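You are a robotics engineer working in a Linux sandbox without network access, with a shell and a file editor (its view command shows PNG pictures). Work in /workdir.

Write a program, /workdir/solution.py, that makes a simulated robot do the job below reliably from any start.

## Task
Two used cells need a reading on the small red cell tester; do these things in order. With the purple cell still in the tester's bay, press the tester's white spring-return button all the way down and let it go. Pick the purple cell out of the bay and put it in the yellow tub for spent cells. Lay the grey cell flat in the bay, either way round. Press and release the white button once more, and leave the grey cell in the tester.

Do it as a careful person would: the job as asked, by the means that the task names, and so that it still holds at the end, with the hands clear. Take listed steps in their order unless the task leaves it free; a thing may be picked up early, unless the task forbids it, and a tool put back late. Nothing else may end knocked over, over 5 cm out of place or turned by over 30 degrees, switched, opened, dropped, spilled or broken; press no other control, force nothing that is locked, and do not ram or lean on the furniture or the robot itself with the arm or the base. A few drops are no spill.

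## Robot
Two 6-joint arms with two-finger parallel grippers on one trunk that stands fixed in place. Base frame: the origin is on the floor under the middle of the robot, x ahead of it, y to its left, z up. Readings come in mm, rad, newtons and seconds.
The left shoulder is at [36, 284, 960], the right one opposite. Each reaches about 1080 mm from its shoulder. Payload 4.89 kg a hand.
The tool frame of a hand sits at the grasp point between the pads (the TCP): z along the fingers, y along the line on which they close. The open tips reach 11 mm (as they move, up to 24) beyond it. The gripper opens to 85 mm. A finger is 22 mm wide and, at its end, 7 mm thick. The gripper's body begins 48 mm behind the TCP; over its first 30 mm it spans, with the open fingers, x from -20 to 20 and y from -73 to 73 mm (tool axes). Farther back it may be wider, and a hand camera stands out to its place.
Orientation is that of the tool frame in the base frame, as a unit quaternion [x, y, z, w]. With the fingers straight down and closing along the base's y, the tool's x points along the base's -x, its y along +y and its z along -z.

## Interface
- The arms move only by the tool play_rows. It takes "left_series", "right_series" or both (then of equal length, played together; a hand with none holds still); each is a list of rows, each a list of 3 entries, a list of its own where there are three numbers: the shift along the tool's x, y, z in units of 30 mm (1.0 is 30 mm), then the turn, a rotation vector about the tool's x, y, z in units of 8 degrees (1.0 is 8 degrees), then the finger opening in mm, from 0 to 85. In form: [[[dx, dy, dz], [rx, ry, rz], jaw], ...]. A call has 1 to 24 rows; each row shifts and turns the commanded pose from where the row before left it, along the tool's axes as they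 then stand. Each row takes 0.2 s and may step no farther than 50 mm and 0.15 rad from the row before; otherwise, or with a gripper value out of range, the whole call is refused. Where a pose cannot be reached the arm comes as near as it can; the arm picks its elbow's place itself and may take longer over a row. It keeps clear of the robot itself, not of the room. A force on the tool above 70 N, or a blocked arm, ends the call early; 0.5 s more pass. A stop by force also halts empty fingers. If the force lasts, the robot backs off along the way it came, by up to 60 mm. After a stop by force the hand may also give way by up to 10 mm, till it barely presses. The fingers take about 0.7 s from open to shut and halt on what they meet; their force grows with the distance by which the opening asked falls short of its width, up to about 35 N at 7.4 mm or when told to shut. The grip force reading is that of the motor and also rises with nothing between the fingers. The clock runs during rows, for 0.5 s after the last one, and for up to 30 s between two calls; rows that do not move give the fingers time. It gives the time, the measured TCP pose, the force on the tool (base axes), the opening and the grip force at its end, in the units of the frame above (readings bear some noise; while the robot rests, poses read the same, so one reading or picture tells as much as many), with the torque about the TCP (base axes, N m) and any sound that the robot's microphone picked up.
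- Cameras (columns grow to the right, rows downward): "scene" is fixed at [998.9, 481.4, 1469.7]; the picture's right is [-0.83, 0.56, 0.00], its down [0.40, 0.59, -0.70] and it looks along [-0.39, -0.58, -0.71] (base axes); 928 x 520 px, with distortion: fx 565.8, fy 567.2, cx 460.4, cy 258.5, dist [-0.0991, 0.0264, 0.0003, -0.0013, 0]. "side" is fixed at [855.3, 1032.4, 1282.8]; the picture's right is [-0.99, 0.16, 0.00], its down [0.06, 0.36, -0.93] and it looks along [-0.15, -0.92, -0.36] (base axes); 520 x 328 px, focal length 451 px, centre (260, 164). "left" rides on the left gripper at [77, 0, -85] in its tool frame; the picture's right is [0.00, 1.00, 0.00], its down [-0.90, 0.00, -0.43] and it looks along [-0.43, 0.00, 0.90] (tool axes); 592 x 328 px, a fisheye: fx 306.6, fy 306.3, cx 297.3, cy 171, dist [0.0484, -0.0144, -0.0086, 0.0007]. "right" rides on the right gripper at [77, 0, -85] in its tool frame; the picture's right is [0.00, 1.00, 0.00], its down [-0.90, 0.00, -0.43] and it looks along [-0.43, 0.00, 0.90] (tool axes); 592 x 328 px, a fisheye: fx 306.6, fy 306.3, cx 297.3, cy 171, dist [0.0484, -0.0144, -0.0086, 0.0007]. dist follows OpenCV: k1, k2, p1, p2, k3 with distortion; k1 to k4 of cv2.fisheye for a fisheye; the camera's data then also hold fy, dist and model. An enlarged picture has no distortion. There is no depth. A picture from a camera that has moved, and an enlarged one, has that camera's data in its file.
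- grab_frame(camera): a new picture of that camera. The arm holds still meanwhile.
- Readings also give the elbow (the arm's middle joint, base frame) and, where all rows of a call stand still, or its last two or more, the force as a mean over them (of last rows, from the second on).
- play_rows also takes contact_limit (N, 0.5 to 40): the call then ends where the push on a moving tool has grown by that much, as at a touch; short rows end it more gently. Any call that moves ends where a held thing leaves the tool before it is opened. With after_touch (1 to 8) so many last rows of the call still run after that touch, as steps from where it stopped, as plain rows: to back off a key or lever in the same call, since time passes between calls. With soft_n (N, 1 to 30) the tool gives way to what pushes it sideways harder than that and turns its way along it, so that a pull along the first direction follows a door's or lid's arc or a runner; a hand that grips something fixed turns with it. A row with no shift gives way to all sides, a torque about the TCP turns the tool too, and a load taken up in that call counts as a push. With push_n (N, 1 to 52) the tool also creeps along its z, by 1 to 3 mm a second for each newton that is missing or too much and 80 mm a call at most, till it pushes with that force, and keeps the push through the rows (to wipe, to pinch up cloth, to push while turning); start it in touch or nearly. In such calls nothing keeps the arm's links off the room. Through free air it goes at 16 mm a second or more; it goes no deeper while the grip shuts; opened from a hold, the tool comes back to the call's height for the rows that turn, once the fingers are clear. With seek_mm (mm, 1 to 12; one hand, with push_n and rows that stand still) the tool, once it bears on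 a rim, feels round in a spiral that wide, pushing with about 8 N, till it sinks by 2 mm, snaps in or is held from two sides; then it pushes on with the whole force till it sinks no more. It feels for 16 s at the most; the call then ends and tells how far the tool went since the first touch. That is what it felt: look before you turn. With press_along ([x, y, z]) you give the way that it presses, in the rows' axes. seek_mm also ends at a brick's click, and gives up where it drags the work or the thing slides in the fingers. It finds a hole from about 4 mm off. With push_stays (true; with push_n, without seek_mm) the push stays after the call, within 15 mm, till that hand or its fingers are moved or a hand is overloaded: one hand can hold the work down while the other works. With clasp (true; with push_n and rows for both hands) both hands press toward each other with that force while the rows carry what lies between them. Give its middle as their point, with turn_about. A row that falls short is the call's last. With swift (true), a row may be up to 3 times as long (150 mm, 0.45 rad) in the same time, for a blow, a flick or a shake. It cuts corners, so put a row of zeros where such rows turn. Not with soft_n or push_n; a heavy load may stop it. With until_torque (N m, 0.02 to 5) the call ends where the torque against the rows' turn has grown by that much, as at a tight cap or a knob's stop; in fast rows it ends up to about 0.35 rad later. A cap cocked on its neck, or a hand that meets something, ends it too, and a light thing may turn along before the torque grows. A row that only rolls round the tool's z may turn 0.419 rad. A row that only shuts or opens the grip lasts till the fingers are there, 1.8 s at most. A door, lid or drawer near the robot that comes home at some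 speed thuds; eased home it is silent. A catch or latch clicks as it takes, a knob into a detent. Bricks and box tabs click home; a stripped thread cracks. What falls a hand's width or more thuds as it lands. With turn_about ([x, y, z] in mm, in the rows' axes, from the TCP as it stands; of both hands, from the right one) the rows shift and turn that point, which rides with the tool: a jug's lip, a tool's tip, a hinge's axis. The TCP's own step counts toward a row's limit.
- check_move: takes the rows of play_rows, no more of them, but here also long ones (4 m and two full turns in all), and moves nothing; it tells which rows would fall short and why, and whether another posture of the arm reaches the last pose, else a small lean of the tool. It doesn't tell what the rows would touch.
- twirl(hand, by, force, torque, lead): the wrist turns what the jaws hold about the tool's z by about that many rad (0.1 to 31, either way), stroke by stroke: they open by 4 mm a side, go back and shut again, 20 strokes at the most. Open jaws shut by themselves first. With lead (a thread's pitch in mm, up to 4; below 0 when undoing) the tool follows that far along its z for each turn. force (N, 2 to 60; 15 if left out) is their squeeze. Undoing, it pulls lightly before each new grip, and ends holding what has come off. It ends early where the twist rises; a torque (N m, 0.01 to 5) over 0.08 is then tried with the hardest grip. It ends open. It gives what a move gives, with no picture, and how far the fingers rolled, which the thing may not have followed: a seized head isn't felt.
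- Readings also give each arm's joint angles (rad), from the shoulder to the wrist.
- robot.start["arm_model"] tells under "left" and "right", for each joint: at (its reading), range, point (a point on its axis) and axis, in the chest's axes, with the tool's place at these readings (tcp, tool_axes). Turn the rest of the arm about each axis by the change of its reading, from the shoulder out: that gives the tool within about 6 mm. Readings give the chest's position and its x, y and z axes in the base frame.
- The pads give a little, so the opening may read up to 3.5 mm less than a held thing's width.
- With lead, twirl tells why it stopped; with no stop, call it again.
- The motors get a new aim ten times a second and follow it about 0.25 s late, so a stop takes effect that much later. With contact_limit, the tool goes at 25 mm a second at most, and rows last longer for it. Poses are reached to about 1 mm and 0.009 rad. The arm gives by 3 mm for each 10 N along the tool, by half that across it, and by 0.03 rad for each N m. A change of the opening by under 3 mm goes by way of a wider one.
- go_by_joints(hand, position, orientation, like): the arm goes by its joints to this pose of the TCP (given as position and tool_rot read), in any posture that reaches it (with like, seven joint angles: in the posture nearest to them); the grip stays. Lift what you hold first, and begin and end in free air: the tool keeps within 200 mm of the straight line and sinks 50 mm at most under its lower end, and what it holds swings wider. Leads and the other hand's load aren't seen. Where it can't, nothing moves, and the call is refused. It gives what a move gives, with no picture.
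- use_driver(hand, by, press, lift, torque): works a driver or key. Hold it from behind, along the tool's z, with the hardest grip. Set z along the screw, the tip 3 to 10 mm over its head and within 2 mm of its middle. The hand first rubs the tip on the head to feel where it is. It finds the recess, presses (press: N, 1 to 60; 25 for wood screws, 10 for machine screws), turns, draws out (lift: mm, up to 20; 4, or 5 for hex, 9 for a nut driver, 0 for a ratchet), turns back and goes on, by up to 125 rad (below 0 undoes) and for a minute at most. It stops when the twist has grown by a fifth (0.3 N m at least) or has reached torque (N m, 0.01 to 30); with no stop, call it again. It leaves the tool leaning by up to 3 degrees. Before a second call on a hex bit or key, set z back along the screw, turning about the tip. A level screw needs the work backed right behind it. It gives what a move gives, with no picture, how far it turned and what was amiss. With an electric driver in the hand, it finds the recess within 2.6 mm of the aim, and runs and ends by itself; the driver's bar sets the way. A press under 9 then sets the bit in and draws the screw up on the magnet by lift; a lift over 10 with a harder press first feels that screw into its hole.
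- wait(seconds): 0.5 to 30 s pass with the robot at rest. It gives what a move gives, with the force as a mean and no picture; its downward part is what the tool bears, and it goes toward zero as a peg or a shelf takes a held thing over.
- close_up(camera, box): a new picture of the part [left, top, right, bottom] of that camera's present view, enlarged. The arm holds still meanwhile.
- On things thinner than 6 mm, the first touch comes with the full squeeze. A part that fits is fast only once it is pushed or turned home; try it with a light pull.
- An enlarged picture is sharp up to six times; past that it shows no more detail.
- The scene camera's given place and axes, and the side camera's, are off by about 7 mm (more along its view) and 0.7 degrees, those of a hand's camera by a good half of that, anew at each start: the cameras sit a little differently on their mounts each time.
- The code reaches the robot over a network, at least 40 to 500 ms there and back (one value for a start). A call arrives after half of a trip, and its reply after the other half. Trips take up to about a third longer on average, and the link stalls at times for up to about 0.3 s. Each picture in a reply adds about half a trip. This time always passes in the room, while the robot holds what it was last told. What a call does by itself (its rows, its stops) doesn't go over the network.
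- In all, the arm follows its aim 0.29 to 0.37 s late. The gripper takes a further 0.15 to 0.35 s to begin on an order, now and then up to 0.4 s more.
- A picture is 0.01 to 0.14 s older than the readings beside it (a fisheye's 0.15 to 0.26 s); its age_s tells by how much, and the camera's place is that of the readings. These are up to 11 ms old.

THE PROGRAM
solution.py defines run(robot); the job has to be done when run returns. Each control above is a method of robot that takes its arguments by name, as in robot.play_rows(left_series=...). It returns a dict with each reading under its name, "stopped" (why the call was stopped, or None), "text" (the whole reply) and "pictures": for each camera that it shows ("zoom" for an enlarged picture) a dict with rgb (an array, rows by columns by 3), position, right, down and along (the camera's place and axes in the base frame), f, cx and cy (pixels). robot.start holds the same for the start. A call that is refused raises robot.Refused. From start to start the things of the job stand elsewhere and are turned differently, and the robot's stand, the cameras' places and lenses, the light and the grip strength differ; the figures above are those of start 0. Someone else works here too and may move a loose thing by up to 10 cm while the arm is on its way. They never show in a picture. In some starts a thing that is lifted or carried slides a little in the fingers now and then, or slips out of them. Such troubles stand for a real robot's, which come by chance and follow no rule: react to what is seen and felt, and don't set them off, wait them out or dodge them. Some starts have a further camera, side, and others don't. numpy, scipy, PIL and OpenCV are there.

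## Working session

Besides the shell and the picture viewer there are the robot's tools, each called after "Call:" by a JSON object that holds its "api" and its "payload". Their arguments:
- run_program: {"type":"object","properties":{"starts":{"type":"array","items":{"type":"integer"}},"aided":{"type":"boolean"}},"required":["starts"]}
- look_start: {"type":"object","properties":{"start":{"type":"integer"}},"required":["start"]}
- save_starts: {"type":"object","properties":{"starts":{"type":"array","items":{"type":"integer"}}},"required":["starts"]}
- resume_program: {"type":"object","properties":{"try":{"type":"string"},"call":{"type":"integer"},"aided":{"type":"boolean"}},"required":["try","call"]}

Start 0 reads:
clock: 0.0
left_position: [523.1, 201.1, 1051.0]
left_tool_rot: [0.0, 1.0, 0.0, 0.0]
left_contact_force: [-0.5, -0.6, 0.0]
left_wrist_torque: [-0.01, 0.02, -0.02]
left_opening: 85.1
left_gripper_force: 0.1
left_joint angles: [0.176, 0.031, 0.0, 1.775, 1.806, 1.571, 0.176]
left_elbow: [72.0, 412.9, 1387.9]
right_position: [595.0, -279.1, 1042.1]
right_tool_rot: [0.0, 1.0, 0.0, 0.0]
right_contact_force: [-0.7, 0.2, 0.0]
right_wrist_torque: [0.0, 0.02, 0.0]
right_opening: 85.4
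right_gripper_force: 0.1
right_joint angles: [0.014, 0.134, 0.0, 1.686, 1.82, 1.571, 0.014]
right_elbow: [116.7, -411.1, 1380.1]
chest position: [0.1, 0.1, 960.1]
chest axes: [[1.0, -0.0002, 0.0], [0.0002, 1.0, 0.0], [0.0, 0.0, 1.0]]
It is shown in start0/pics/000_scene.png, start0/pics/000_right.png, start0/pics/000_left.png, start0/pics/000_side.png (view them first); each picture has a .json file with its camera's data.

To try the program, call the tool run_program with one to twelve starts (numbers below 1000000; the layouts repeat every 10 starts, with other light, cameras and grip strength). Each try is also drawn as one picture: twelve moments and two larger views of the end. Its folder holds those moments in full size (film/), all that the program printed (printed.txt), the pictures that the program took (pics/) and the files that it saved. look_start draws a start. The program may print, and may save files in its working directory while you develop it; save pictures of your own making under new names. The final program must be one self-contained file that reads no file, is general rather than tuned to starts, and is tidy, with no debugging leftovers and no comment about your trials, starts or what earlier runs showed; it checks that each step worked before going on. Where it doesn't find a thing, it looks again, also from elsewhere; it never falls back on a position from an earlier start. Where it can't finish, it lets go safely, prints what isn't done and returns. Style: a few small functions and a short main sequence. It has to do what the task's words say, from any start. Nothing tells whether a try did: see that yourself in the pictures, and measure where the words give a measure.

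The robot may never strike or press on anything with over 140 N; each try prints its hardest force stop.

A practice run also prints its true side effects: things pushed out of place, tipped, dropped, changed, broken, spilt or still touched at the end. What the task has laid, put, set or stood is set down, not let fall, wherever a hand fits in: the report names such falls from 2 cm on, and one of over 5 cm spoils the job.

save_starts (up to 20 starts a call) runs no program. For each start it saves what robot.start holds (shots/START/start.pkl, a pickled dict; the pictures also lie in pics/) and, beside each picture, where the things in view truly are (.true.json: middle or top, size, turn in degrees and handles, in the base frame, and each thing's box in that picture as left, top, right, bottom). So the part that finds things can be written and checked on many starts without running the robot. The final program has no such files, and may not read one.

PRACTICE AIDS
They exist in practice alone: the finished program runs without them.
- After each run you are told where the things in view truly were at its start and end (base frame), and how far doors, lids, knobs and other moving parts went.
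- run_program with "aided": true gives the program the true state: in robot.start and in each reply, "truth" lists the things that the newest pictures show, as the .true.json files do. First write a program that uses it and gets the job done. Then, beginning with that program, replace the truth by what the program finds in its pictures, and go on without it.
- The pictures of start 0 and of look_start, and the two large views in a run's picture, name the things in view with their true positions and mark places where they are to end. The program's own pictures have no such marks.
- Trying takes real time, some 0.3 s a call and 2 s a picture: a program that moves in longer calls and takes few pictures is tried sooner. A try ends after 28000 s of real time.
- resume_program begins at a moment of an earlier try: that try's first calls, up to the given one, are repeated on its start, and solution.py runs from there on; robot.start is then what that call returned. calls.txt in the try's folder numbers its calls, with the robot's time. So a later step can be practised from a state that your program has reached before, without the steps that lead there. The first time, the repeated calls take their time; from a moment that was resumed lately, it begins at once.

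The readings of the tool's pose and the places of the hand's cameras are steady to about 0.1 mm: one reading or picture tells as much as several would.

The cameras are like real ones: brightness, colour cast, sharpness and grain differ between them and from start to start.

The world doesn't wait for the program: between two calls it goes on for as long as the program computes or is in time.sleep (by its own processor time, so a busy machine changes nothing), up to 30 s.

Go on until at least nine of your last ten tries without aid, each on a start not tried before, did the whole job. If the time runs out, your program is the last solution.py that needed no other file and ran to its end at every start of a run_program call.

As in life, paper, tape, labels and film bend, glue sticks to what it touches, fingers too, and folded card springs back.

```bash
cd /workdir; ls -laR . | head -50; for f in start0/pics/*.json; do echo $f; cat $f; echo; done; nproc; python3 -V; pip list 2>/dev/null
```

```text
.:
total 16
drwxr-xr-x  4 agent agent 4096 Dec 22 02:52 .
drwxr-xr-x 22 root  root  4096 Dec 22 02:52 ..
drwxr-xr-x  2 agent agent 4096 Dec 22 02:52 pics
drwxr-xr-x  3 agent agent 4096 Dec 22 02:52 start0

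./pics:
total 8
drwxr-xr-x 2 agent agent 4096 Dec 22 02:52 .
drwxr-xr-x 4 agent agent 4096 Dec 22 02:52 ..

./start0:
total 12
drwxr-xr-x 3 agent agent 4096 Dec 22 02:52 .
drwxr-xr-x 4 agent agent 4096 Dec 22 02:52 ..
drwxr-xr-x 2 agent agent 4096 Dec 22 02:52 pics

./start0/pics:
total 1240
drwxr-xr-x 2 agent agent   4096 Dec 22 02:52 .
drwxr-xr-x 3 agent agent   4096 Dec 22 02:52 ..
-rw-r--r-- 1 agent agent    271 Jan  1  1970 000_left.json
-rw-r--r-- 1 agent agent 214495 Jan  1  1970 000_left.png
-rw-r--r-- 1 agent agent    267 Jan  1  1970 000_right.json
-rw-r--r-- 1 agent agent 217155 Jan  1  1970 000_right.png
-rw-r--r-- 1 agent agent    275 Jan  1  1970 000_scene.json
-rw-r--r-- 1 agent agent 580125 Jan  1  1970 000_scene.png
-rw-r--r-- 1 agent agent    194 Jan  1  1970 000_side.json
-rw-r--r-- 1 agent agent 224766 Jan  1  1970 000_side.png
start0/pics/000_left.json
{"position": [446.1, 201.5, 1135.0], "right": [0.0002, 1.0, 0.0001], "down": [0.9028, -0.0002, 0.4301], "along": [0.4301, -0.0001, -0.9028], "f": 306.6, "cx": 297.3, "cy": 171.0, "fy": 306.3, "dist": [0.0484, -0.0144, -0.0086, 0.0007], "model": "fisheye", "age_s": 0.223}
start0/pics/000_right.json
{"position": [517.3, -279.0, 1126.7], "right": [0.0005, 1.0, 0.0004], "down": [0.9028, -0.0007, 0.43], "along": [0.43, 0.0001, -0.9028], "f": 306.6, "cx": 297.3, "cy": 171.0, "fy": 306.3, "dist": [0.0484, -0.0144, -0.0086, 0.0007], "model": "fisheye", "age_s": 0.234}
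start0/pics/000_scene.json
{"position": [998.9, 481.4, 1469.7], "right": [-0.8295, 0.5585, 0.0], "down": [0.3962, 0.5884, -0.7049], "along": [-0.3937, -0.5847, -0.7093], "f": 565.8, "cx": 460.4, "cy": 258.5, "fy": 567.2, "dist": [-0.0991, 0.0264, 0.0003, -0.0013, 0], "model": "radial", "age_s": 0.043}
start0/pics/000_side.json
{"position": [855.3, 1032.4, 1282.8], "right": [-0.9872, 0.1595, 0.0], "down": [0.0578, 0.3579, -0.932], "along": [-0.1487, -0.92, -0.3625], "f": 450.6, "cx": 260.0, "cy": 164.0, "age_s": 0.016}
2
Python 3.13.15
```

View /workdir/start0/pics/000_scene.png

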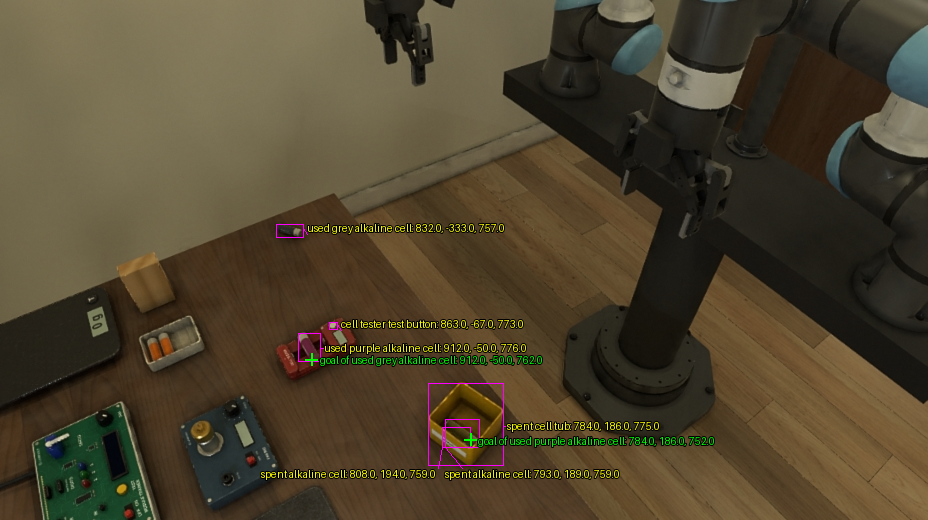

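View /workdir/start0/pics/000_right.png

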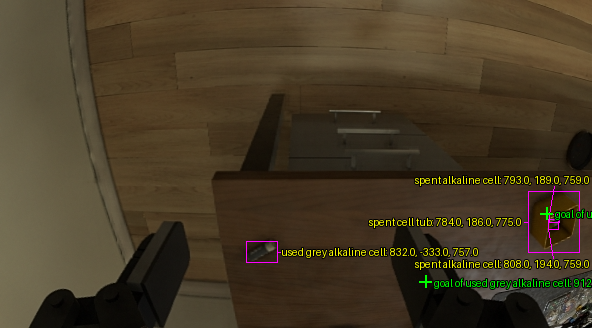

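View /workdir/start0/pics/000_left.png

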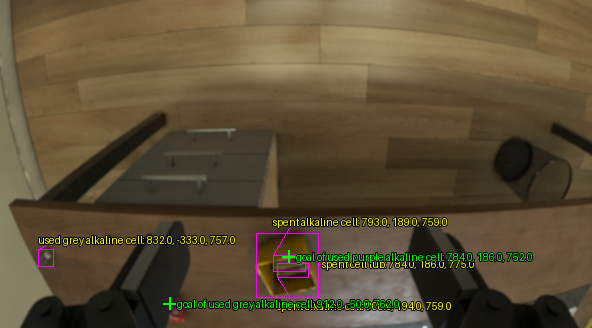

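View /workdir/start0/pics/000_side.png

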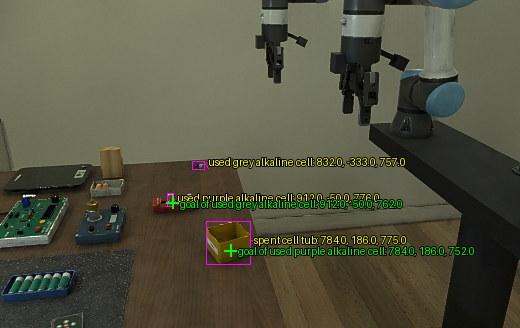

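Call:
{"api": "save_starts", "payload": {"starts": [0,1,2,3,4,5,6,7,8,9,10,11,12,13,14,15,16,17,18,19]}}

```text
shots/0: start.pkl, pics/000_scene.true.json, pics/000_right.true.json, pics/000_left.true.json, pics/000_side.true.json
shots/1: start.pkl, pics/000_scene.true.json, pics/000_right.true.json, pics/000_left.true.json, pics/000_side.true.json
shots/2: start.pkl, pics/000_scene.true.json, pics/000_right.true.json, pics/000_left.true.json, pics/000_side.true.json
shots/3: start.pkl, pics/000_scene.true.json, pics/000_right.true.json, pics/000_left.true.json, pics/000_side.true.json
shots/4: start.pkl, pics/000_scene.true.json, pics/000_right.true.json, pics/000_left.true.json, pics/000_side.true.json
shots/5: start.pkl, pics/000_scene.true.json, pics/000_right.true.json, pics/000_left.true.json, pics/000_side.true.json
shots/6: start.pkl, pics/000_scene.true.json, pics/000_right.true.json, pics/000_left.true.json, pics/000_side.true.json
shots/7: start.pkl, pics/000_scene.true.json, pics/000_right.true.json, pics/000_left.true.json, pics/000_side.true.json
shots/8: start.pkl, pics/000_scene.true.json, pics/000_right.true.json, pics/000_left.true.json, pics/000_side.true.json
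shots/9: start.pkl, pics/000_scene.true.json, pics/000_right.true.json, pics/000_left.true.json, pics/000_side.true.json
shots/10: start.pkl, pics/000_scene.true.json, pics/000_right.true.json, pics/000_left.true.json, pics/000_side.true.json
shots/11: start.pkl, pics/000_scene.true.json, pics/000_right.true.json, pics/000_left.true.json, pics/000_side.true.json
shots/12: start.pkl, pics/000_scene.true.json, pics/000_right.true.json, pics/000_left.true.json, pics/000_side.true.json
shots/13: start.pkl, pics/000_scene.true.json, pics/000_right.true.json, pics/000_left.true.json, pics/000_side.true.json
shots/14: start.pkl, pics/000_scene.true.json, pics/000_right.true.json, pics/000_left.true.json, pics/000_side.true.json
shots/15: start.pkl, pics/000_scene.true.json, pics/000_right.true.json, pics/000_left.true.json, pics/000_side.true.json
shots/16: start.pkl, pics/000_scene.true.json, pics/000_right.true.json, pics/000_left.true.json, pics/000_side.true.json
shots/17: start.pkl, pics/000_scene.true.json, pics/000_right.true.json, pics/000_left.true.json, pics/000_side.true.json
shots/18: start.pkl, pics/000_scene.true.json, pics/000_right.true.json, pics/000_left.true.json, pics/000_side.true.json
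shots/19: start.pkl, pics/000_scene.true.json, pics/000_right.true.json, pics/000_left.true.json, pics/000_side.true.json
```

```bash
cd /workdir; ls shots/0 shots/0/pics; cat shots/0/pics/000_scene.true.json; echo; cat shots/0/pics/000_left.true.json; python3 -c "
import pickle,numpy as np
s=pickle.load(open('shots/0/start.pkl','rb'))
for k,v in s.items():
    if k=='pictures':
        for c,p in v.items(): print(c,{a:(b if a!='rgb' else b.shape) for a,b in p.items()})
    else: print(k,repr(v))
import scipy,cv2,PIL;print(np.__version__,scipy.__version__,cv2.__version__,PIL.__version__)
"; free -g
```

```text
shots/0:
pics
start.pkl

shots/0/pics:
000_left.json
000_left.png
000_left.true.json
000_right.json
000_right.png
000_right.true.json
000_scene.json
000_scene.png
000_scene.true.json
000_side.json
000_side.png
000_side.true.json
{"time_s": 0.0, "things": [{"name": "cell tester test button", "centre": [863.0, -67.0, 773.0], "handles": [[863.0, -67.0, 777.0]], "moves": "slides", "axis": [0.0, 0.0, -1.0], "now": -0.0, "shut_open": [0.0, 2.0], "box": [329, 322, 337, 329]}, {"name": "used purple alkaline cell", "centre": [912.0, -50.0, 776.0], "size": [50.0, 14.0, 14.0], "yaw": -90.0, "tilt": 0, "foot_top_z": [768.0, 783.0], "box": [298, 333, 320, 361]}, {"name": "spent cell tub", "top": [784.0, 186.0, 752.0], "size": [68.0, 68.0], "yaw": 108.0}, {"name": "used grey alkaline cell", "centre": [832.0, -333.0, 757.0], "size": [50.0, 14.0, 14.0], "yaw": 126.0, "tilt": 0, "foot_top_z": [750.0, 764.0], "box": [276, 224, 303, 237]}, {"name": "cell tester bay", "top": [912.0, -50.0, 762.0], "size": [16.0, 52.0], "yaw": -90.0}, {"name": "spent cell tub", "centre": [784.0, 186.0, 775.0], "size": [74.0, 74.0, 50.0], "yaw": 108.0, "tilt": 0, "foot_top_z": [750.0, 800.0], "box": [428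, 383, 503, 465]}, {"name": "spent alkaline cell", "centre": [793.0, 189.0, 759.0], "size": [50.0, 14.0, 14.0], "yaw": 108.0, "tilt": 0, "foot_top_z": [752.0, 766.0], "box": [445, 419, 479, 447]}, {"name": "spent alkaline cell", "centre": [808.0, 194.0, 759.0], "size": [50.0, 14.0, 14.0], "yaw": 108.0, "tilt": 0, "foot_top_z": [752.0, 766.0], "box": [442, 427, 470, 447]}]}
{"time_s": 0.0, "things": [{"name": "cell tester test button", "centre": [863.0, -67.0, 773.0], "handles": [[863.0, -67.0, 777.0]], "moves": "slides", "axis": [0.0, 0.0, -1.0], "now": -0.0, "shut_open": [0.0, 2.0]}, {"name": "used purple alkaline cell", "centre": [912.0, -50.0, 776.0], "size": [50.0, 14.0, 14.0], "yaw": -90.0, "tilt": 0, "foot_top_z": [768.0, 783.0]}, {"name": "spent cell tub", "top": [784.0, 186.0, 752.0], "size": [68.0, 68.0], "yaw": 108.0}, {"name": "used grey alkaline cell", "centre": [832.0, -333.0, 757.0], "size": [50.0, 14.0, 14.0], "yaw": 126.0, "tilt": 0, "foot_top_z": [750.0, 764.0], "box": [38, 249, 53, 266]}, {"name": "cell tester bay", "top": [912.0, -50.0, 762.0], "size": [16.0, 52.0], "yaw": -90.0}, {"name": "spent cell tub", "centre": [784.0, 186.0, 775.0], "size": [74.0, 74.0, 50.0], "yaw": 108.0, "tilt": 0, "foot_top_z": [750.0, 800.0], "box": [256, 233, 318, 297]}, {"name": "spent alkaline cell", "centre": [793.0, 189.0, 759.0], "size": [50.0, 14.0, 14.0], "yaw": 108.0, "tilt": 0, "foot_top_z": [752.0, 766.0], "box": [273, 255, 305, 271]}, {"name": "spent alkaline cell", "centre": [808.0, 194.0, 759.0], "size": [50.0, 14.0, 14.0], "yaw": 108.0, "tilt": 0, "foot_top_z": [752.0, 766.0], "box": [277, 263, 308, 277]}]}stopped None
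text 'clock: 0.0\nleft_position: [523.1, 201.1, 1051.0]\nleft_tool_rot: [0.0, 1.0, 0.0, 0.0]\nleft_contact_force: [-0.5, -0.6, 0.0]\nleft_wrist_torque: [-0.01, 0.02, -0.02]\nleft_opening: 85.1\nleft_gripper_force: 0.1\nleft_joint angles: [0.176, 0.031, 0.0, 1.775, 1.806, 1.571, 0.176]\nleft_elbow: [72.0, 412.9, 1387.9]\nright_position: [595.0, -279.1, 1042.1]\nright_tool_rot: [0.0, 1.0, 0.0, 0.0]\nright_contact_force: [-0.7, 0.2, 0.0]\nright_wrist_torque: [0.0, 0.02, 0.0]\nright_opening: 85.4\nright_gripper_force: 0.1\nright_joint angles: [0.014, 0.134, 0.0, 1.686, 1.82, 1.571, 0.014]\nright_elbow: [116.7, -411.1, 1380.1]\nchest position: [0.1, 0.1, 960.1]\nchest axes: [[1.0, -0.0002, 0.0], [0.0002, 1.0, 0.0], [0.0, 0.0, 1.0]]'
clock 0.0
left_position [523.1, 201.1, 1051.0]
left_tool_rot [0.0, 1.0, 0.0, 0.0]
left_contact_force [-0.5, -0.6, 0.0]
left_wrist_torque [-0.01, 0.02, -0.02]
left_opening 85.1
left_gripper_force 0.1
left_joint angles [0.176, 0.031, 0.0, 1.775, 1.806, 1.571, 0.176]
left_elbow [72.0, 412.9, 1387.9]
right_position [595.0, -279.1, 1042.1]
right_tool_rot [0.0, 1.0, 0.0, 0.0]
right_contact_force [-0.7, 0.2, 0.0]
right_wrist_torque [0.0, 0.02, 0.0]
right_opening 85.4
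right_gripper_force 0.1
right_joint angles [0.014, 0.134, 0.0, 1.686, 1.82, 1.571, 0.014]
right_elbow [116.7, -411.1, 1380.1]
chest position [0.1, 0.1, 960.1]
chest axes [[1.0, -0.0002, 0.0], [0.0002, 1.0, 0.0], [0.0, 0.0, 1.0]]
scene {'position': array([ 998.9,  481.4, 1469.7]), 'right': array([-0.8295,  0.5585,  0.    ]), 'down': array([ 0.3962,  0.5884, -0.7049]), 'along': array([-0.3937, -0.5847, -0.7093]), 'f': 565.8, 'cx': 460.4, 'cy': 258.5, 'fy': 567.2, 'dist': array([-0.0991,  0.0264,  0.0003, -0.0013,  0.    ]), 'model': 'radial', 'age_s': 0.043, 'rgb': (520, 928, 3)}
right {'position': array([ 517.3, -279. , 1126.7]), 'right': array([5.e-04, 1.e+00, 4.e-04]), 'down': array([ 9.028e-01, -7.000e-04,  4.300e-01]), 'along': array([ 4.300e-01,  1.000e-04, -9.028e-01]), 'f': 306.6, 'cx': 297.3, 'cy': 171.0, 'fy': 306.3, 'dist': array([ 0.0484, -0.0144, -0.0086,  0.0007]), 'model': 'fisheye', 'age_s': 0.234, 'rgb': (328, 592, 3)}
left {'position': array([ 446.1,  201.5, 1135. ]), 'right': array([2.e-04, 1.e+00, 1.e-04]), 'down': array([ 9.028e-01, -2.000e-04,  4.301e-01]), 'along': array([ 4.301e-01, -1.000e-04, -9.028e-01]), 'f': 306.6, 'cx': 297.3, 'cy': 171.0, 'fy': 306.3, 'dist': array([ 0.0484, -0.0144, -0.0086,  0.0007]), 'model': 'fisheye', 'age_s': 0.223, 'rgb': (328, 592, 3)}
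side {'position': array([ 855.3, 1032.4, 1282.8]), 'right': array([-0.9872,  0.1595,  0.    ]), 'down': array([ 0.0578,  0.3579, -0.932 ]), 'along': array([-0.1487, -0.92  , -0.3625]), 'f': 450.6, 'cx': 260.0, 'cy': 164.0, 'age_s': 0.016, 'rgb': (328, 520, 3)}
arm_model {'left': {'at': [0.17663, 0.03124, 0.0, 1.77552, 1.80676, 1.5708, 0.17628], 'range': [[-2.96706, 2.96706], [-1.65806, 1.95477], [0.0, 0.0], [0.03491, 2.86234], [-1.15192, 4.76475], [-2.96706, 2.96706], [-3.05433, 3.05433]], 'point': [[60.0, 420.0, 0.0], [35.8, 284.1, 0.0], [35.8, 284.1, 0.0], [71.9, 410.8, 424.8], [447.1, 343.8, 333.2], [424.8, 218.8, 333.2], [523.2, 201.2, 233.2]], 'axis': [[0.0, 0.0, -1.0], [0.1757, 0.9845, 0.0], [0.0, 0.0, 0.0], [0.1757, 0.9845, 0.0], [-0.1757, -0.9845, 0.0], [0.9845, -0.1757, 0.0], [0.0, 0.0001, 1.0]], 'slides': [False, False, False, False, False, False, False], 'tcp': [523.2, 201.2, 91.1], 'tool_axes': [[-1.0, 0.0002, 0.0], [0.0002, 1.0, -0.0001], [0.0, -0.0001, -1.0]]}, 'right': {'at': [0.01326, 0.13456, 0.0, 1.68616, 1.82055, 1.5708, 0.01344], 'range': [[-2.96706, 2.96706], [-1.65806, 1.95477], [0.0, 0.0], [0.03491, 2.86234], [-1.15192, 4.76475], [-2.96706, 2.96706], [-3.05433, 3.05433]], 'point': [[60.0, -420.0, 0.0], [58.2, -282.0, 0.0], [58.2, -282.0, 0.0], [116.9, -412.2, 421.2], [496.7, -407.2, 324.2], [495.0, -280.2, 324.2], [595.0, -278.9, 224.2]], 'axis': [[0.0, 0.0, 1.0], [-0.0132, 0.9999, 0.0], [0.0, 0.0, 0.0], [-0.0132, 0.9999, 0.0], [0.0132, -0.9999, 0.0], [-0.9999, -0.0132, 0.0], [0.0, -0.0001, -1.0]], 'slides': [False, False, False, False, False, False, False], 'tcp': [595.0, -278.9, 82.2], 'tool_axes': [[-1.0, 0.0002, 0.0], [0.0002, 1.0, -0.0001], [0.0, -0.0001, -1.0]]}}
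2.3.5 1.16.1 4.12.0 12.3.0
               total        used        free      shared  buff/cache   available
Mem:               3           0           3           0           0           3
Swap:              0           0           0
```

```bash
cd /workdir; cat > dump.py <<'E'
import pickle,json,sys,numpy as np,cv2
for i in range(20):
    s=pickle.load(open(f'shots/{i}/start.pkl','rb'))
    t=json.load(open(f'shots/{i}/pics/000_scene.true.json'))['things']
    print('==',i,s['left_position'],s['right_position'],s['chest position'],list(s['pictures']),s['pictures']['scene']['position'],s['pictures']['scene']['along'],s['pictures']['scene']['f'],s['pictures']['scene']['rgb'].shape)
    for x in t: print('   ',x['name'],x.get('centre',x.get('top')),x.get('size'),x.get('yaw'),x.get('foot_top_z'),x.get('box'))
E
python3 dump.py | head -190
python3 -c "
import pickle,numpy as np,cv2
for k in range(0,20,4):
    ims=[pickle.load(open(f'shots/{i}/start.pkl','rb'))['pictures']['scene']['rgb'] for i in range(k,k+4)]
    cv2.imwrite(f'pics/m{k}.png',np.vstack([np.hstack(ims[:2]),np.hstack(ims[2:])])[...,::-1])
"
```

```text
== 0 [523.1, 201.1, 1051.0] [595.0, -279.1, 1042.1] [0.1, 0.1, 960.1] ['scene', 'right', 'left', 'side'] [ 998.9  481.4 1469.7] [-0.3937 -0.5847 -0.7093] 565.8 (520, 928, 3)
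    cell tester test button [863.0, -67.0, 773.0] None None None [329, 322, 337, 329]
    used purple alkaline cell [912.0, -50.0, 776.0] [50.0, 14.0, 14.0] -90.0 [768.0, 783.0] [298, 333, 320, 361]
    spent cell tub [784.0, 186.0, 752.0] [68.0, 68.0] 108.0 None None
    used grey alkaline cell [832.0, -333.0, 757.0] [50.0, 14.0, 14.0] 126.0 [750.0, 764.0] [276, 224, 303, 237]
    cell tester bay [912.0, -50.0, 762.0] [16.0, 52.0] -90.0 None None
    spent cell tub [784.0, 186.0, 775.0] [74.0, 74.0, 50.0] 108.0 [750.0, 800.0] [428, 383, 503, 465]
    spent alkaline cell [793.0, 189.0, 759.0] [50.0, 14.0, 14.0] 108.0 [752.0, 766.0] [445, 419, 479, 447]
    spent alkaline cell [808.0, 194.0, 759.0] [50.0, 14.0, 14.0] 108.0 [752.0, 766.0] [442, 427, 470, 447]
== 1 [558.4, 230.9, 1053.6] [522.1, -204.5, 1057.7] [-0.1, 0.2, 960.0] ['scene', 'right', 'left', 'side'] [1376.9  185.9 1500.5] [-0.6626 -0.2726 -0.6976] 558.5 (520, 928, 3)
    cell tester test button [863.0, -67.0, 773.0] None None None [434, 328, 441, 335]
    used purple alkaline cell [912.0, -50.0, 776.0] [50.0, 14.0, 14.0] -90.0 [768.0, 783.0] [419, 348, 451, 366]
    spent cell tub [922.0, 250.0, 752.0] [68.0, 68.0] -95.0 None None
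    used grey alkaline cell [926.0, -378.0, 757.0] [50.0, 14.0, 14.0] -30.0 [750.0, 764.0] [247, 301, 276, 322]
    cell tester bay [912.0, -50.0, 762.0] [16.0, 52.0] -90.0 None None
    spent alkaline cell [897.0, 252.0, 759.0] [50.0, 14.0, 14.0] -95.0 [752.0, 766.0] [607, 406, 643, 428]
== 2 [595.1, 206.5, 1012.6] [628.1, -347.0, 1061.7] [-0.2, -0.0, 960.0] ['scene', 'right', 'left', 'side'] [1238.6 -198.4 1508.9] [-0.6384  0.1061 -0.7623] 557.6 (520, 928, 3)
    cell tester test button [863.0, -67.0, 773.0] None None None [513, 377, 521, 385]
    used purple alkaline cell [912.0, -50.0, 776.0] [50.0, 14.0, 14.0] -90.0 [768.0, 783.0] [519, 402, 556, 418]
    spent cell tub [779.0, -67.0, 752.0] [68.0, 68.0] -167.0 None None
    used grey alkaline cell [917.0, -236.0, 757.0] [50.0, 14.0, 14.0] 111.0 [750.0, 764.0] [386, 428, 422, 455]
    cell tester bay [912.0, -50.0, 762.0] [16.0, 52.0] -90.0 None None
    spent alkaline cell [774.0, -43.0, 759.0] [50.0, 14.0, 14.0] -167.0 [752.0, 766.0] [508, 318, 527, 341]
    spent alkaline cell [777.0, -58.0, 759.0] [50.0, 14.0, 14.0] -167.0 [752.0, 766.0] [499, 320, 517, 343]
    spent cell tub [779.0, -67.0, 775.0] [74.0, 74.0, 50.0] -167.0 [750.0, 800.0] [474, 297, 537, 367]
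== 3 [629.6, 265.9, 1062.4] [528.7, -185.9, 1038.2] [0.1, -0.1, 960.1] ['scene', 'right', 'left', 'side'] [1181.9 -261.6 1520.8] [-0.5716  0.3178 -0.7565] 537.6 (520, 928, 3)
    cell tester test button [913.0, -17.0, 773.0] None None None [523, 404, 531, 411]
    used purple alkaline cell [962.0, 0.0, 776.0] [50.0, 14.0, 14.0] -90.0 [768.0, 783.0] [540, 417, 573, 442]
    spent cell tub [805.0, 203.0, 752.0] [68.0, 68.0] -103.0 None None
    used grey alkaline cell [829.0, -83.0, 757.0] [50.0, 14.0, 14.0] -21.0 [750.0, 764.0] [453, 372, 467, 405]
    cell tester bay [962.0, 0.0, 762.0] [16.0, 52.0] -90.0 None None
    spent alkaline cell [781.0, 208.0, 759.0] [50.0, 14.0, 14.0] -103.0 [752.0, 766.0] [582, 284, 606, 296]
    spent cell tub [805.0, 203.0, 775.0] [74.0, 74.0, 50.0] -103.0 [750.0, 800.0] [570, 267, 631, 326]
    spent alkaline cell [796.0, 205.0, 759.0] [50.0, 14.0, 14.0] -103.0 [752.0, 766.0] [585, 291, 610, 304]
== 4 [658.0, 273.5, 1093.4] [549.1, -244.7, 1036.3] [0.0, 0.0, 960.2] ['scene', 'right', 'left', 'side'] [1234.1  388.4 1613.4] [-0.4958 -0.3604 -0.7901] 521.4 (520, 928, 3)
    cell tester test button [913.0, -17.0, 773.0] None None None [380, 321, 386, 327]
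    used purple alkaline cell [962.0, 0.0, 776.0] [50.0, 14.0, 14.0] -90.0 [768.0, 783.0] [360, 338, 386, 359]
    spent cell tub [904.0, 363.0, 752.0] [68.0, 68.0] 129.0 None None
    used grey alkaline cell [1009.0, -180.0, 757.0] [50.0, 14.0, 14.0] 28.0 [750.0, 764.0] [279, 306, 296, 332]
    cell tester bay [962.0, 0.0, 762.0] [16.0, 52.0] -90.0 None None
    spent cell tub [904.0, 363.0, 775.0] [74.0, 74.0, 50.0] 129.0 [750.0, 800.0] [538, 415, 595, 472]
    spent alkaline cell [911.0, 368.0, 759.0] [50.0, 14.0, 14.0] 129.0 [752.0, 766.0] [548, 447, 579, 457]
    spent alkaline cell [924.0, 379.0, 759.0] [50.0, 14.0, 14.0] 129.0 [752.0, 766.0] [549, 457, 581, 462]
== 5 [664.2, 248.4, 1029.9] [615.1, -285.6, 1020.7] [-0.0, 0.1, 960.1] ['scene', 'right', 'left', 'side'] [1213.  -467.7 1542. ] [-0.4979  0.4034 -0.7677] 464.0 (520, 928, 3)
    cell tester test button [913.0, -17.0, 773.0] None None None [533, 301, 538, 307]
    used purple alkaline cell [962.0, 0.0, 776.0] [50.0, 14.0, 14.0] -90.0 [768.0, 783.0] [547, 306, 570, 324]
    spent cell tub [797.0, 115.0, 752.0] [68.0, 68.0] -113.0 None None
    used grey alkaline cell [996.0, -306.0, 757.0] [50.0, 14.0, 14.0] -29.0 [750.0, 764.0] [442, 414, 455, 444]
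    cell tester bay [962.0, 0.0, 762.0] [16.0, 52.0] -90.0 None None
    spent alkaline cell [774.0, 125.0, 759.0] [50.0, 14.0, 14.0] -113.0 [752.0, 766.0] [527, 232, 546, 240]
    spent cell tub [797.0, 115.0, 775.0] [74.0, 74.0, 50.0] -113.0 [750.0, 800.0] [518, 218, 563, 262]
    spent alkaline cell [789.0, 118.0, 759.0] [50.0, 14.0, 14.0] -113.0 [752.0, 766.0] [529, 236, 549, 246]
== 6 [581.1, 297.5, 1032.9] [628.5, -254.0, 1036.3] [0.0, -0.0, 959.9] ['scene', 'right', 'left', 'side'] [1334.5  124.6 1543.7] [-0.6801  0.0069 -0.7331] 643.6 (520, 928, 3)
    cell tester test button [863.0, 33.0, 773.0] None None None [387, 393, 395, 401]
    used purple alkaline cell [912.0, 50.0, 776.0] [50.0, 14.0, 14.0] -90.0 [768.0, 783.0] [382, 423, 420, 434]
    spent cell tub [818.0, 426.0, 752.0] [68.0, 68.0] 34.0 None None
    used grey alkaline cell [769.0, -37.0, 757.0] [50.0, 14.0, 14.0] 21.0 [750.0, 764.0] [341, 333, 358, 363]
    cell tester bay [912.0, 50.0, 762.0] [16.0, 52.0] -90.0 None None
    spent cell tub [818.0, 426.0, 775.0] [74.0, 74.0, 50.0] 34.0 [750.0, 800.0] [627, 330, 705, 407]
    spent alkaline cell [823.0, 418.0, 759.0] [50.0, 14.0, 14.0] 34.0 [752.0, 766.0] [646, 361, 674, 387]
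    spent alkaline cell [832.0, 405.0, 759.0] [50.0, 14.0, 14.0] 34.0 [752.0, 766.0] None
== 7 [601.3, 254.2, 1079.3] [614.9, -196.3, 1068.2] [-0.1, -0.1, 960.1] ['scene', 'right', 'left', 'side'] [1294.1  494.7 1336. ] [-0.657  -0.4934 -0.5701] 555.1 (520, 928, 3)
    cell tester test button [913.0, 33.0, 773.0] None None None [357, 347, 365, 354]
    used purple alkaline cell [962.0, 50.0, 776.0] [50.0, 14.0, 14.0] -90.0 [768.0, 783.0] [329, 363, 361, 389]
    spent cell tub [918.0, 274.0, 752.0] [68.0, 68.0] -161.0 None None
    used grey alkaline cell [835.0, -155.0, 757.0] [50.0, 14.0, 14.0] -74.0 [750.0, 764.0] [302, 279, 331, 293]
    cell tester bay [962.0, 50.0, 762.0] [16.0, 52.0] -90.0 None None
    spent cell tub [918.0, 274.0, 775.0] [74.0, 74.0, 50.0] -161.0 [750.0, 800.0] [462, 394, 535, 480]
    spent alkaline cell [910.0, 298.0, 759.0] [50.0, 14.0, 14.0] -161.0 [752.0, 766.0] [511, 430, 527, 453]
    spent alkaline cell [915.0, 282.0, 759.0] [50.0, 14.0, 14.0] -161.0 [752.0, 766.0] [498, 427, 515, 450]
== 8 [537.3, 262.3, 1060.9] [535.3, -166.1, 1049.5] [-0.0, -0.0, 959.9] ['scene', 'right', 'left', 'side'] [1333.8  521.1 1437.4] [-0.5989 -0.4526 -0.6607] 504.1 (520, 928, 3)
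    cell tester test button [913.0, -17.0, 773.0] None None None [370, 289, 377, 294]
    used purple alkaline cell [962.0, 0.0, 776.0] [50.0, 14.0, 14.0] -90.0 [768.0, 783.0] [348, 301, 373, 321]
    spent cell tub [993.0, 367.0, 753.0] [68.0, 68.0] -61.0 None None
    used grey alkaline cell [832.0, -253.0, 757.0] [50.0, 14.0, 14.0] 138.0 [750.0, 764.0] [311, 226, 335, 235]
    cell tester bay [962.0, 0.0, 762.0] [16.0, 52.0] -90.0 None None
== 9 [497.4, 258.6, 1100.8] [592.3, -198.5, 1030.5] [-0.1, 0.1, 959.9] ['scene', 'right', 'left', 'side'] [1268.5 -128.6 1642.2] [-0.5643  0.1224 -0.8165] 487.5 (520, 928, 3)
    cell tester test button [863.0, -17.0, 773.0] None None None [463, 335, 469, 342]
    used purple alkaline cell [912.0, 0.0, 776.0] [50.0, 14.0, 14.0] -90.0 [768.0, 783.0] [467, 353, 495, 366]
    spent cell tub [903.0, 230.0, 752.0] [68.0, 68.0] -3.0 None None
    used grey alkaline cell [982.0, -323.0, 757.0] [50.0, 14.0, 14.0] -19.0 [750.0, 764.0] [303, 420, 319, 450]
    cell tester bay [912.0, 0.0, 762.0] [16.0, 52.0] -90.0 None None
== 10 [674.5, 207.4, 1037.3] [560.6, -282.1, 1104.7] [-0.1, -0.1, 959.9] ['scene', 'right', 'left', 'side'] [1239.7  459.2 1839.9] [-0.4723 -0.4278 -0.7707] 643.6 (520, 928, 3)
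    cell tester test button [863.0, -67.0, 773.0] None None None [383, 352, 389, 358]
    used purple alkaline cell [912.0, -50.0, 776.0] [50.0, 14.0, 14.0] -90.0 [768.0, 783.0] [363, 367, 386, 388]
    spent cell tub [784.0, 186.0, 752.0] [68.0, 68.0] 108.0 None None
    used grey alkaline cell [832.0, -333.0, 757.0] [50.0, 14.0, 14.0] 126.0 [750.0, 764.0] [298, 274, 323, 282]
    cell tester bay [912.0, -50.0, 762.0] [16.0, 52.0] -90.0 None None
    spent cell tub [784.0, 186.0, 775.0] [74.0, 74.0, 50.0] 108.0 [750.0, 800.0] [490, 377, 542, 437]
    spent alkaline cell [793.0, 189.0, 759.0] [50.0, 14.0, 14.0] 108.0 [752.0, 766.0] [499, 406, 527, 423]
    spent alkaline cell [808.0, 194.0, 759.0] [50.0, 14.0, 14.0] 108.0 [752.0, 766.0] None
    cell tester [900.0, -50.0, 763.0] [56.0, 112.0, 26.0] -90.0 [750.0, 775.0] [348, 348, 409, 406]
== 11 [613.5, 159.5, 1055.4] [576.2, -358.5, 1098.7] [0.1, -0.0, 959.9] ['scene', 'right', 'left', 'side'] [1022.8  562.8 1495.9] [-0.302  -0.6481 -0.6991] 455.4 (520, 928, 3)
    used purple alkaline cell [912.0, -50.0, 776.0] [50.0, 14.0, 14.0] -90.0 [768.0, 783.0] [377, 297, 391, 318]
    spent cell tub [922.0, 250.0, 752.0] [68.0, 68.0] -95.0 None None
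    used grey alkaline cell [926.0, -378.0, 757.0] [50.0, 14.0, 14.0] -30.0 [750.0, 764.0] [329, 220, 349, 227]
    cell tester bay [912.0, -50.0, 762.0] [16.0, 52.0] -90.0 None None
    spent alkaline cell [897.0, 252.0, 759.0] [50.0, 14.0, 14.0] -95.0 [752.0, 766.0] [443, 421, 459, 447]
    spent cell tub [922.0, 250.0, 775.0] [74.0, 74.0, 50.0] -95.0 [750.0, 800.0] [408, 404, 465, 470]
    spent alkaline cell [913.0, 251.0, 759.0] [50.0, 14.0, 14.0] -95.0 [752.0, 766.0] [434, 425, 450, 451]
== 12 [543.7, 136.6, 1060.8] [659.5, -441.8, 1022.7] [0.1, 0.0, 960.0] ['scene', 'right', 'left', 'side'] [1429.4 -706.5 1683.8] [-0.6152  0.4429 -0.6522] 643.6 (520, 928, 3)
    cell tester test button [863.0, -67.0, 773.0] None None None [557, 332, 562, 337]
    used purple alkaline cell [912.0, -50.0, 776.0] [50.0, 14.0, 14.0] -90.0 [768.0, 783.0] [572, 337, 596, 355]
    spent cell tub [779.0, -67.0, 752.0] [68.0, 68.0] -167.0 None None
    used grey alkaline cell [917.0, -236.0, 757.0] [50.0, 14.0, 14.0] 111.0 [750.0, 764.0] [497, 388, 517, 413]
    cell tester bay [912.0, -50.0, 762.0] [16.0, 52.0] -90.0 None None
    spent alkaline cell [774.0, -43.0, 759.0] [50.0, 14.0, 14.0] -167.0 [752.0, 766.0] [527, 299, 547, 312]
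    spent cell tub [779.0, -67.0, 775.0] [74.0, 74.0, 50.0] -167.0 [750.0, 800.0] [506, 283, 558, 336]
    spent alkaline cell [777.0, -58.0, 759.0] [50.0, 14.0, 14.0] -167.0 [752.0, 766.0] [523, 303, 542, 318]
== 13 [515.0, 221.5, 1037.9] [500.6, -252.0, 1113.1] [-0.0, 0.0, 960.0] ['scene', 'right', 'left', 'side'] [1063.6 -414.3 1588.1] [-0.4684  0.4341 -0.7695] 594.3 (520, 928, 3)
    cell tester test button [913.0, -17.0, 773.0] None None None [582, 408, 589, 416]
    used purple alkaline cell [962.0, 0.0, 776.0] [50.0, 14.0, 14.0] -90.0 [768.0, 783.0] [605, 412, 634, 442]
    spent cell tub [805.0, 203.0, 752.0] [68.0, 68.0] -103.0 None None
    used grey alkaline cell [829.0, -83.0, 757.0] [50.0, 14.0, 14.0] -21.0 [750.0, 764.0] [501, 390, 523, 423]
    cell tester bay [962.0, 0.0, 762.0] [16.0, 52.0] -90.0 None None
    spent alkaline cell [781.0, 208.0, 759.0] [50.0, 14.0, 14.0] -103.0 [752.0, 766.0] [602, 273, 622, 287]
    spent cell tub [805.0, 203.0, 775.0] [74.0, 74.0, 50.0] -103.0 [750.0, 800.0] [588, 256, 653, 319]
    spent alkaline cell [796.0, 205.0, 759.0] [50.0, 14.0, 14.0] -103.0 [752.0, 766.0] [608, 279, 628, 294]
== 14 [589.6, 265.4, 1022.4] [521.0, -207.4, 1049.2] [-0.1, 0.0, 960.0] ['scene', 'right', 'left', 'side'] [1088.3  906.8 1810.2] [-0.2288 -0.6408 -0.7328] 643.6 (520, 928, 3)
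    used purple alkaline cell [962.0, 0.0, 776.0] [50.0, 14.0, 14.0] -90.0 [768.0, 783.0] [366, 269, 378, 290]
    spent cell tub [904.0, 363.0, 752.0] [68.0, 68.0] 129.0 None None
    used grey alkaline cell [1009.0, -180.0, 757.0] [50.0, 14.0, 14.0] 28.0 [750.0, 764.0] [324, 226, 344, 242]
    cell tester bay [962.0, 0.0, 762.0] [16.0, 52.0] -90.0 None None
    spent cell tub [904.0, 363.0, 775.0] [74.0, 74.0, 50.0] 129.0 [750.0, 800.0] [427, 385, 482, 447]
    spent alkaline cell [911.0, 368.0, 759.0] [50.0, 14.0, 14.0] 129.0 [752.0, 766.0] [438, 414, 465, 433]
    spent alkaline cell [924.0, 379.0, 759.0] [50.0, 14.0, 14.0] 129.0 [752.0, 766.0] None
== 15 [505.1, 243.0, 1069.1] [501.1, -250.4, 1119.4] [-0.1, 0.0, 960.1] ['scene', 'right', 'left', 'side'] [ 815.9  567.2 1555.2] [-0.1478 -0.6941 -0.7045] 585.7 (520, 928, 3)
    cell tester test button [913.0, -17.0, 773.0] None None None [312, 364, 319, 371]
    used purple alkaline cell [962.0, 0.0, 776.0] [50.0, 14.0, 14.0] -90.0 [768.0, 783.0] [280, 366, 290, 396]
    spent cell tub [797.0, 115.0, 752.0] [68.0, 68.0] -113.0 None None
    used grey alkaline cell [996.0, -306.0, 757.0] [50.0, 14.0, 14.0] -29.0 [750.0, 764.0] [254, 255, 280, 267]
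    cell tester bay [962.0, 0.0, 762.0] [16.0, 52.0] -90.0 None None
    spent alkaline cell [774.0, 125.0, 759.0] [50.0, 14.0, 14.0] -113.0 [752.0, 766.0] [408, 416, 420, 441]
    spent cell tub [797.0, 115.0, 775.0] [74.0, 74.0, 50.0] -113.0 [750.0, 800.0] [366, 392, 427, 458]
    spent alkaline cell [789.0, 118.0, 759.0] [50.0, 14.0, 14.0] -113.0 [752.0, 766.0] [398, 415, 413, 440]
== 16 [594.3, 297.2, 1106.0] [542.9, -139.7, 1025.3] [0.2, -0.2, 960.1] ['scene', 'right', 'left', 'side'] [1086.7 -300.2 1499.2] [-0.4916  0.5056 -0.709 ] 544.8 (520, 928, 3)
    cell tester test button [863.0, 33.0, 773.0] None None None [501, 408, 508, 416]
    used purple alkaline cell [912.0, 50.0, 776.0] [50.0, 14.0, 14.0] -90.0 [768.0, 783.0] [523, 410, 552, 440]
    spent cell tub [818.0, 426.0, 752.0] [68.0, 68.0] 34.0 None None
    used grey alkaline cell [769.0, -37.0, 757.0] [50.0, 14.0, 14.0] 21.0 [750.0, 764.0] [408, 398, 442, 419]
    cell tester bay [912.0, 50.0, 762.0] [16.0, 52.0] -90.0 None None
    spent cell tub [818.0, 426.0, 775.0] [74.0, 74.0, 50.0] 34.0 [750.0, 800.0] [601, 235, 646, 285]
    spent alkaline cell [823.0, 418.0, 759.0] [50.0, 14.0, 14.0] 34.0 [752.0, 766.0] None
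    spent alkaline cell [832.0, 405.0, 759.0] [50.0, 14.0, 14.0] 34.0 [752.0, 766.0] None
== 17 [560.4, 301.5, 1106.2] [681.0, -320.7, 1071.8] [-0.1, 0.0, 959.9] ['scene', 'right', 'left', 'side'] [1529.2  277.7 1828.4] [-0.6144 -0.1865 -0.7666] 643.6 (520, 928, 3)
    cell tester test button [913.0, 33.0, 773.0] None None None [430, 344, 436, 349]
    used purple alkaline cell [962.0, 50.0, 776.0] [50.0, 14.0, 14.0] -90.0 [768.0, 783.0] [420, 363, 447, 376]
    spent cell tub [918.0, 274.0, 752.0] [68.0, 68.0] -161.0 None None
    used grey alkaline cell [835.0, -155.0, 757.0] [50.0, 14.0, 14.0] -74.0 [750.0, 764.0] [348, 292, 373, 300]
    cell tester bay [962.0, 50.0, 762.0] [16.0, 52.0] -90.0 None None
== 18 [675.2, 289.4, 1018.4] [529.4, -184.6, 1048.0] [-0.0, -0.1, 960.2] ['scene', 'right', 'left', 'side'] [ 953.9  634.4 1576.1] [-0.1708 -0.58   -0.7965] 468.3 (520, 928, 3)
    cell tester test button [913.0, -17.0, 773.0] None None None None
    used purple alkaline cell [962.0, 0.0, 776.0] [50.0, 14.0, 14.0] -90.0 [768.0, 783.0] [369, 252, 380, 274]
    spent cell tub [993.0, 367.0, 753.0] [68.0, 68.0] -61.0 None None
    used grey alkaline cell [832.0, -253.0, 757.0] [50.0, 14.0, 14.0] 138.0 [750.0, 764.0] [400, 173, 419, 184]
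    cell tester bay [962.0, 0.0, 762.0] [16.0, 52.0] -90.0 None None
    spent alkaline cell [971.0, 355.0, 759.0] [50.0, 14.0, 14.0] -61.0 [752.0, 767.0] [396, 414, 420, 439]
    spent alkaline cell [985.0, 362.0, 760.0] [50.0, 14.0, 14.0] -61.0 [753.0, 767.0] [389, 420, 413, 445]
    spent cell tub [992.0, 366.0, 776.0] [74.0, 74.0, 50.0] -61.0 [750.0, 802.0] [364, 400, 426, 468]
== 19 [531.8, 177.3, 1115.7] [631.1, -226.6, 1046.4] [-0.1, 0.1, 960.0] ['scene', 'right', 'left', 'side'] [1408.9  352.7 1376.2] [-0.6858 -0.4501 -0.5719] 604.9 (520, 928, 3)
    cell tester test button [863.0, -17.0, 773.0] None None None [447, 343, 454, 350]
    used purple alkaline cell [912.0, 0.0, 776.0] [50.0, 14.0, 14.0] -90.0 [768.0, 783.0] [425, 359, 460, 383]
    spent cell tub [903.0, 230.0, 752.0] [68.0, 68.0] -3.0 None None
    used grey alkaline cell [982.0, -323.0, 757.0] [50.0, 14.0, 14.0] -19.0 [750.0, 764.0] [230, 315, 264, 336]
    cell tester bay [912.0, 0.0, 762.0] [16.0, 52.0] -90.0 None None
    contact leaf [887.0, 0.0, 770.0] None None None [449, 359, 453, 367]
```

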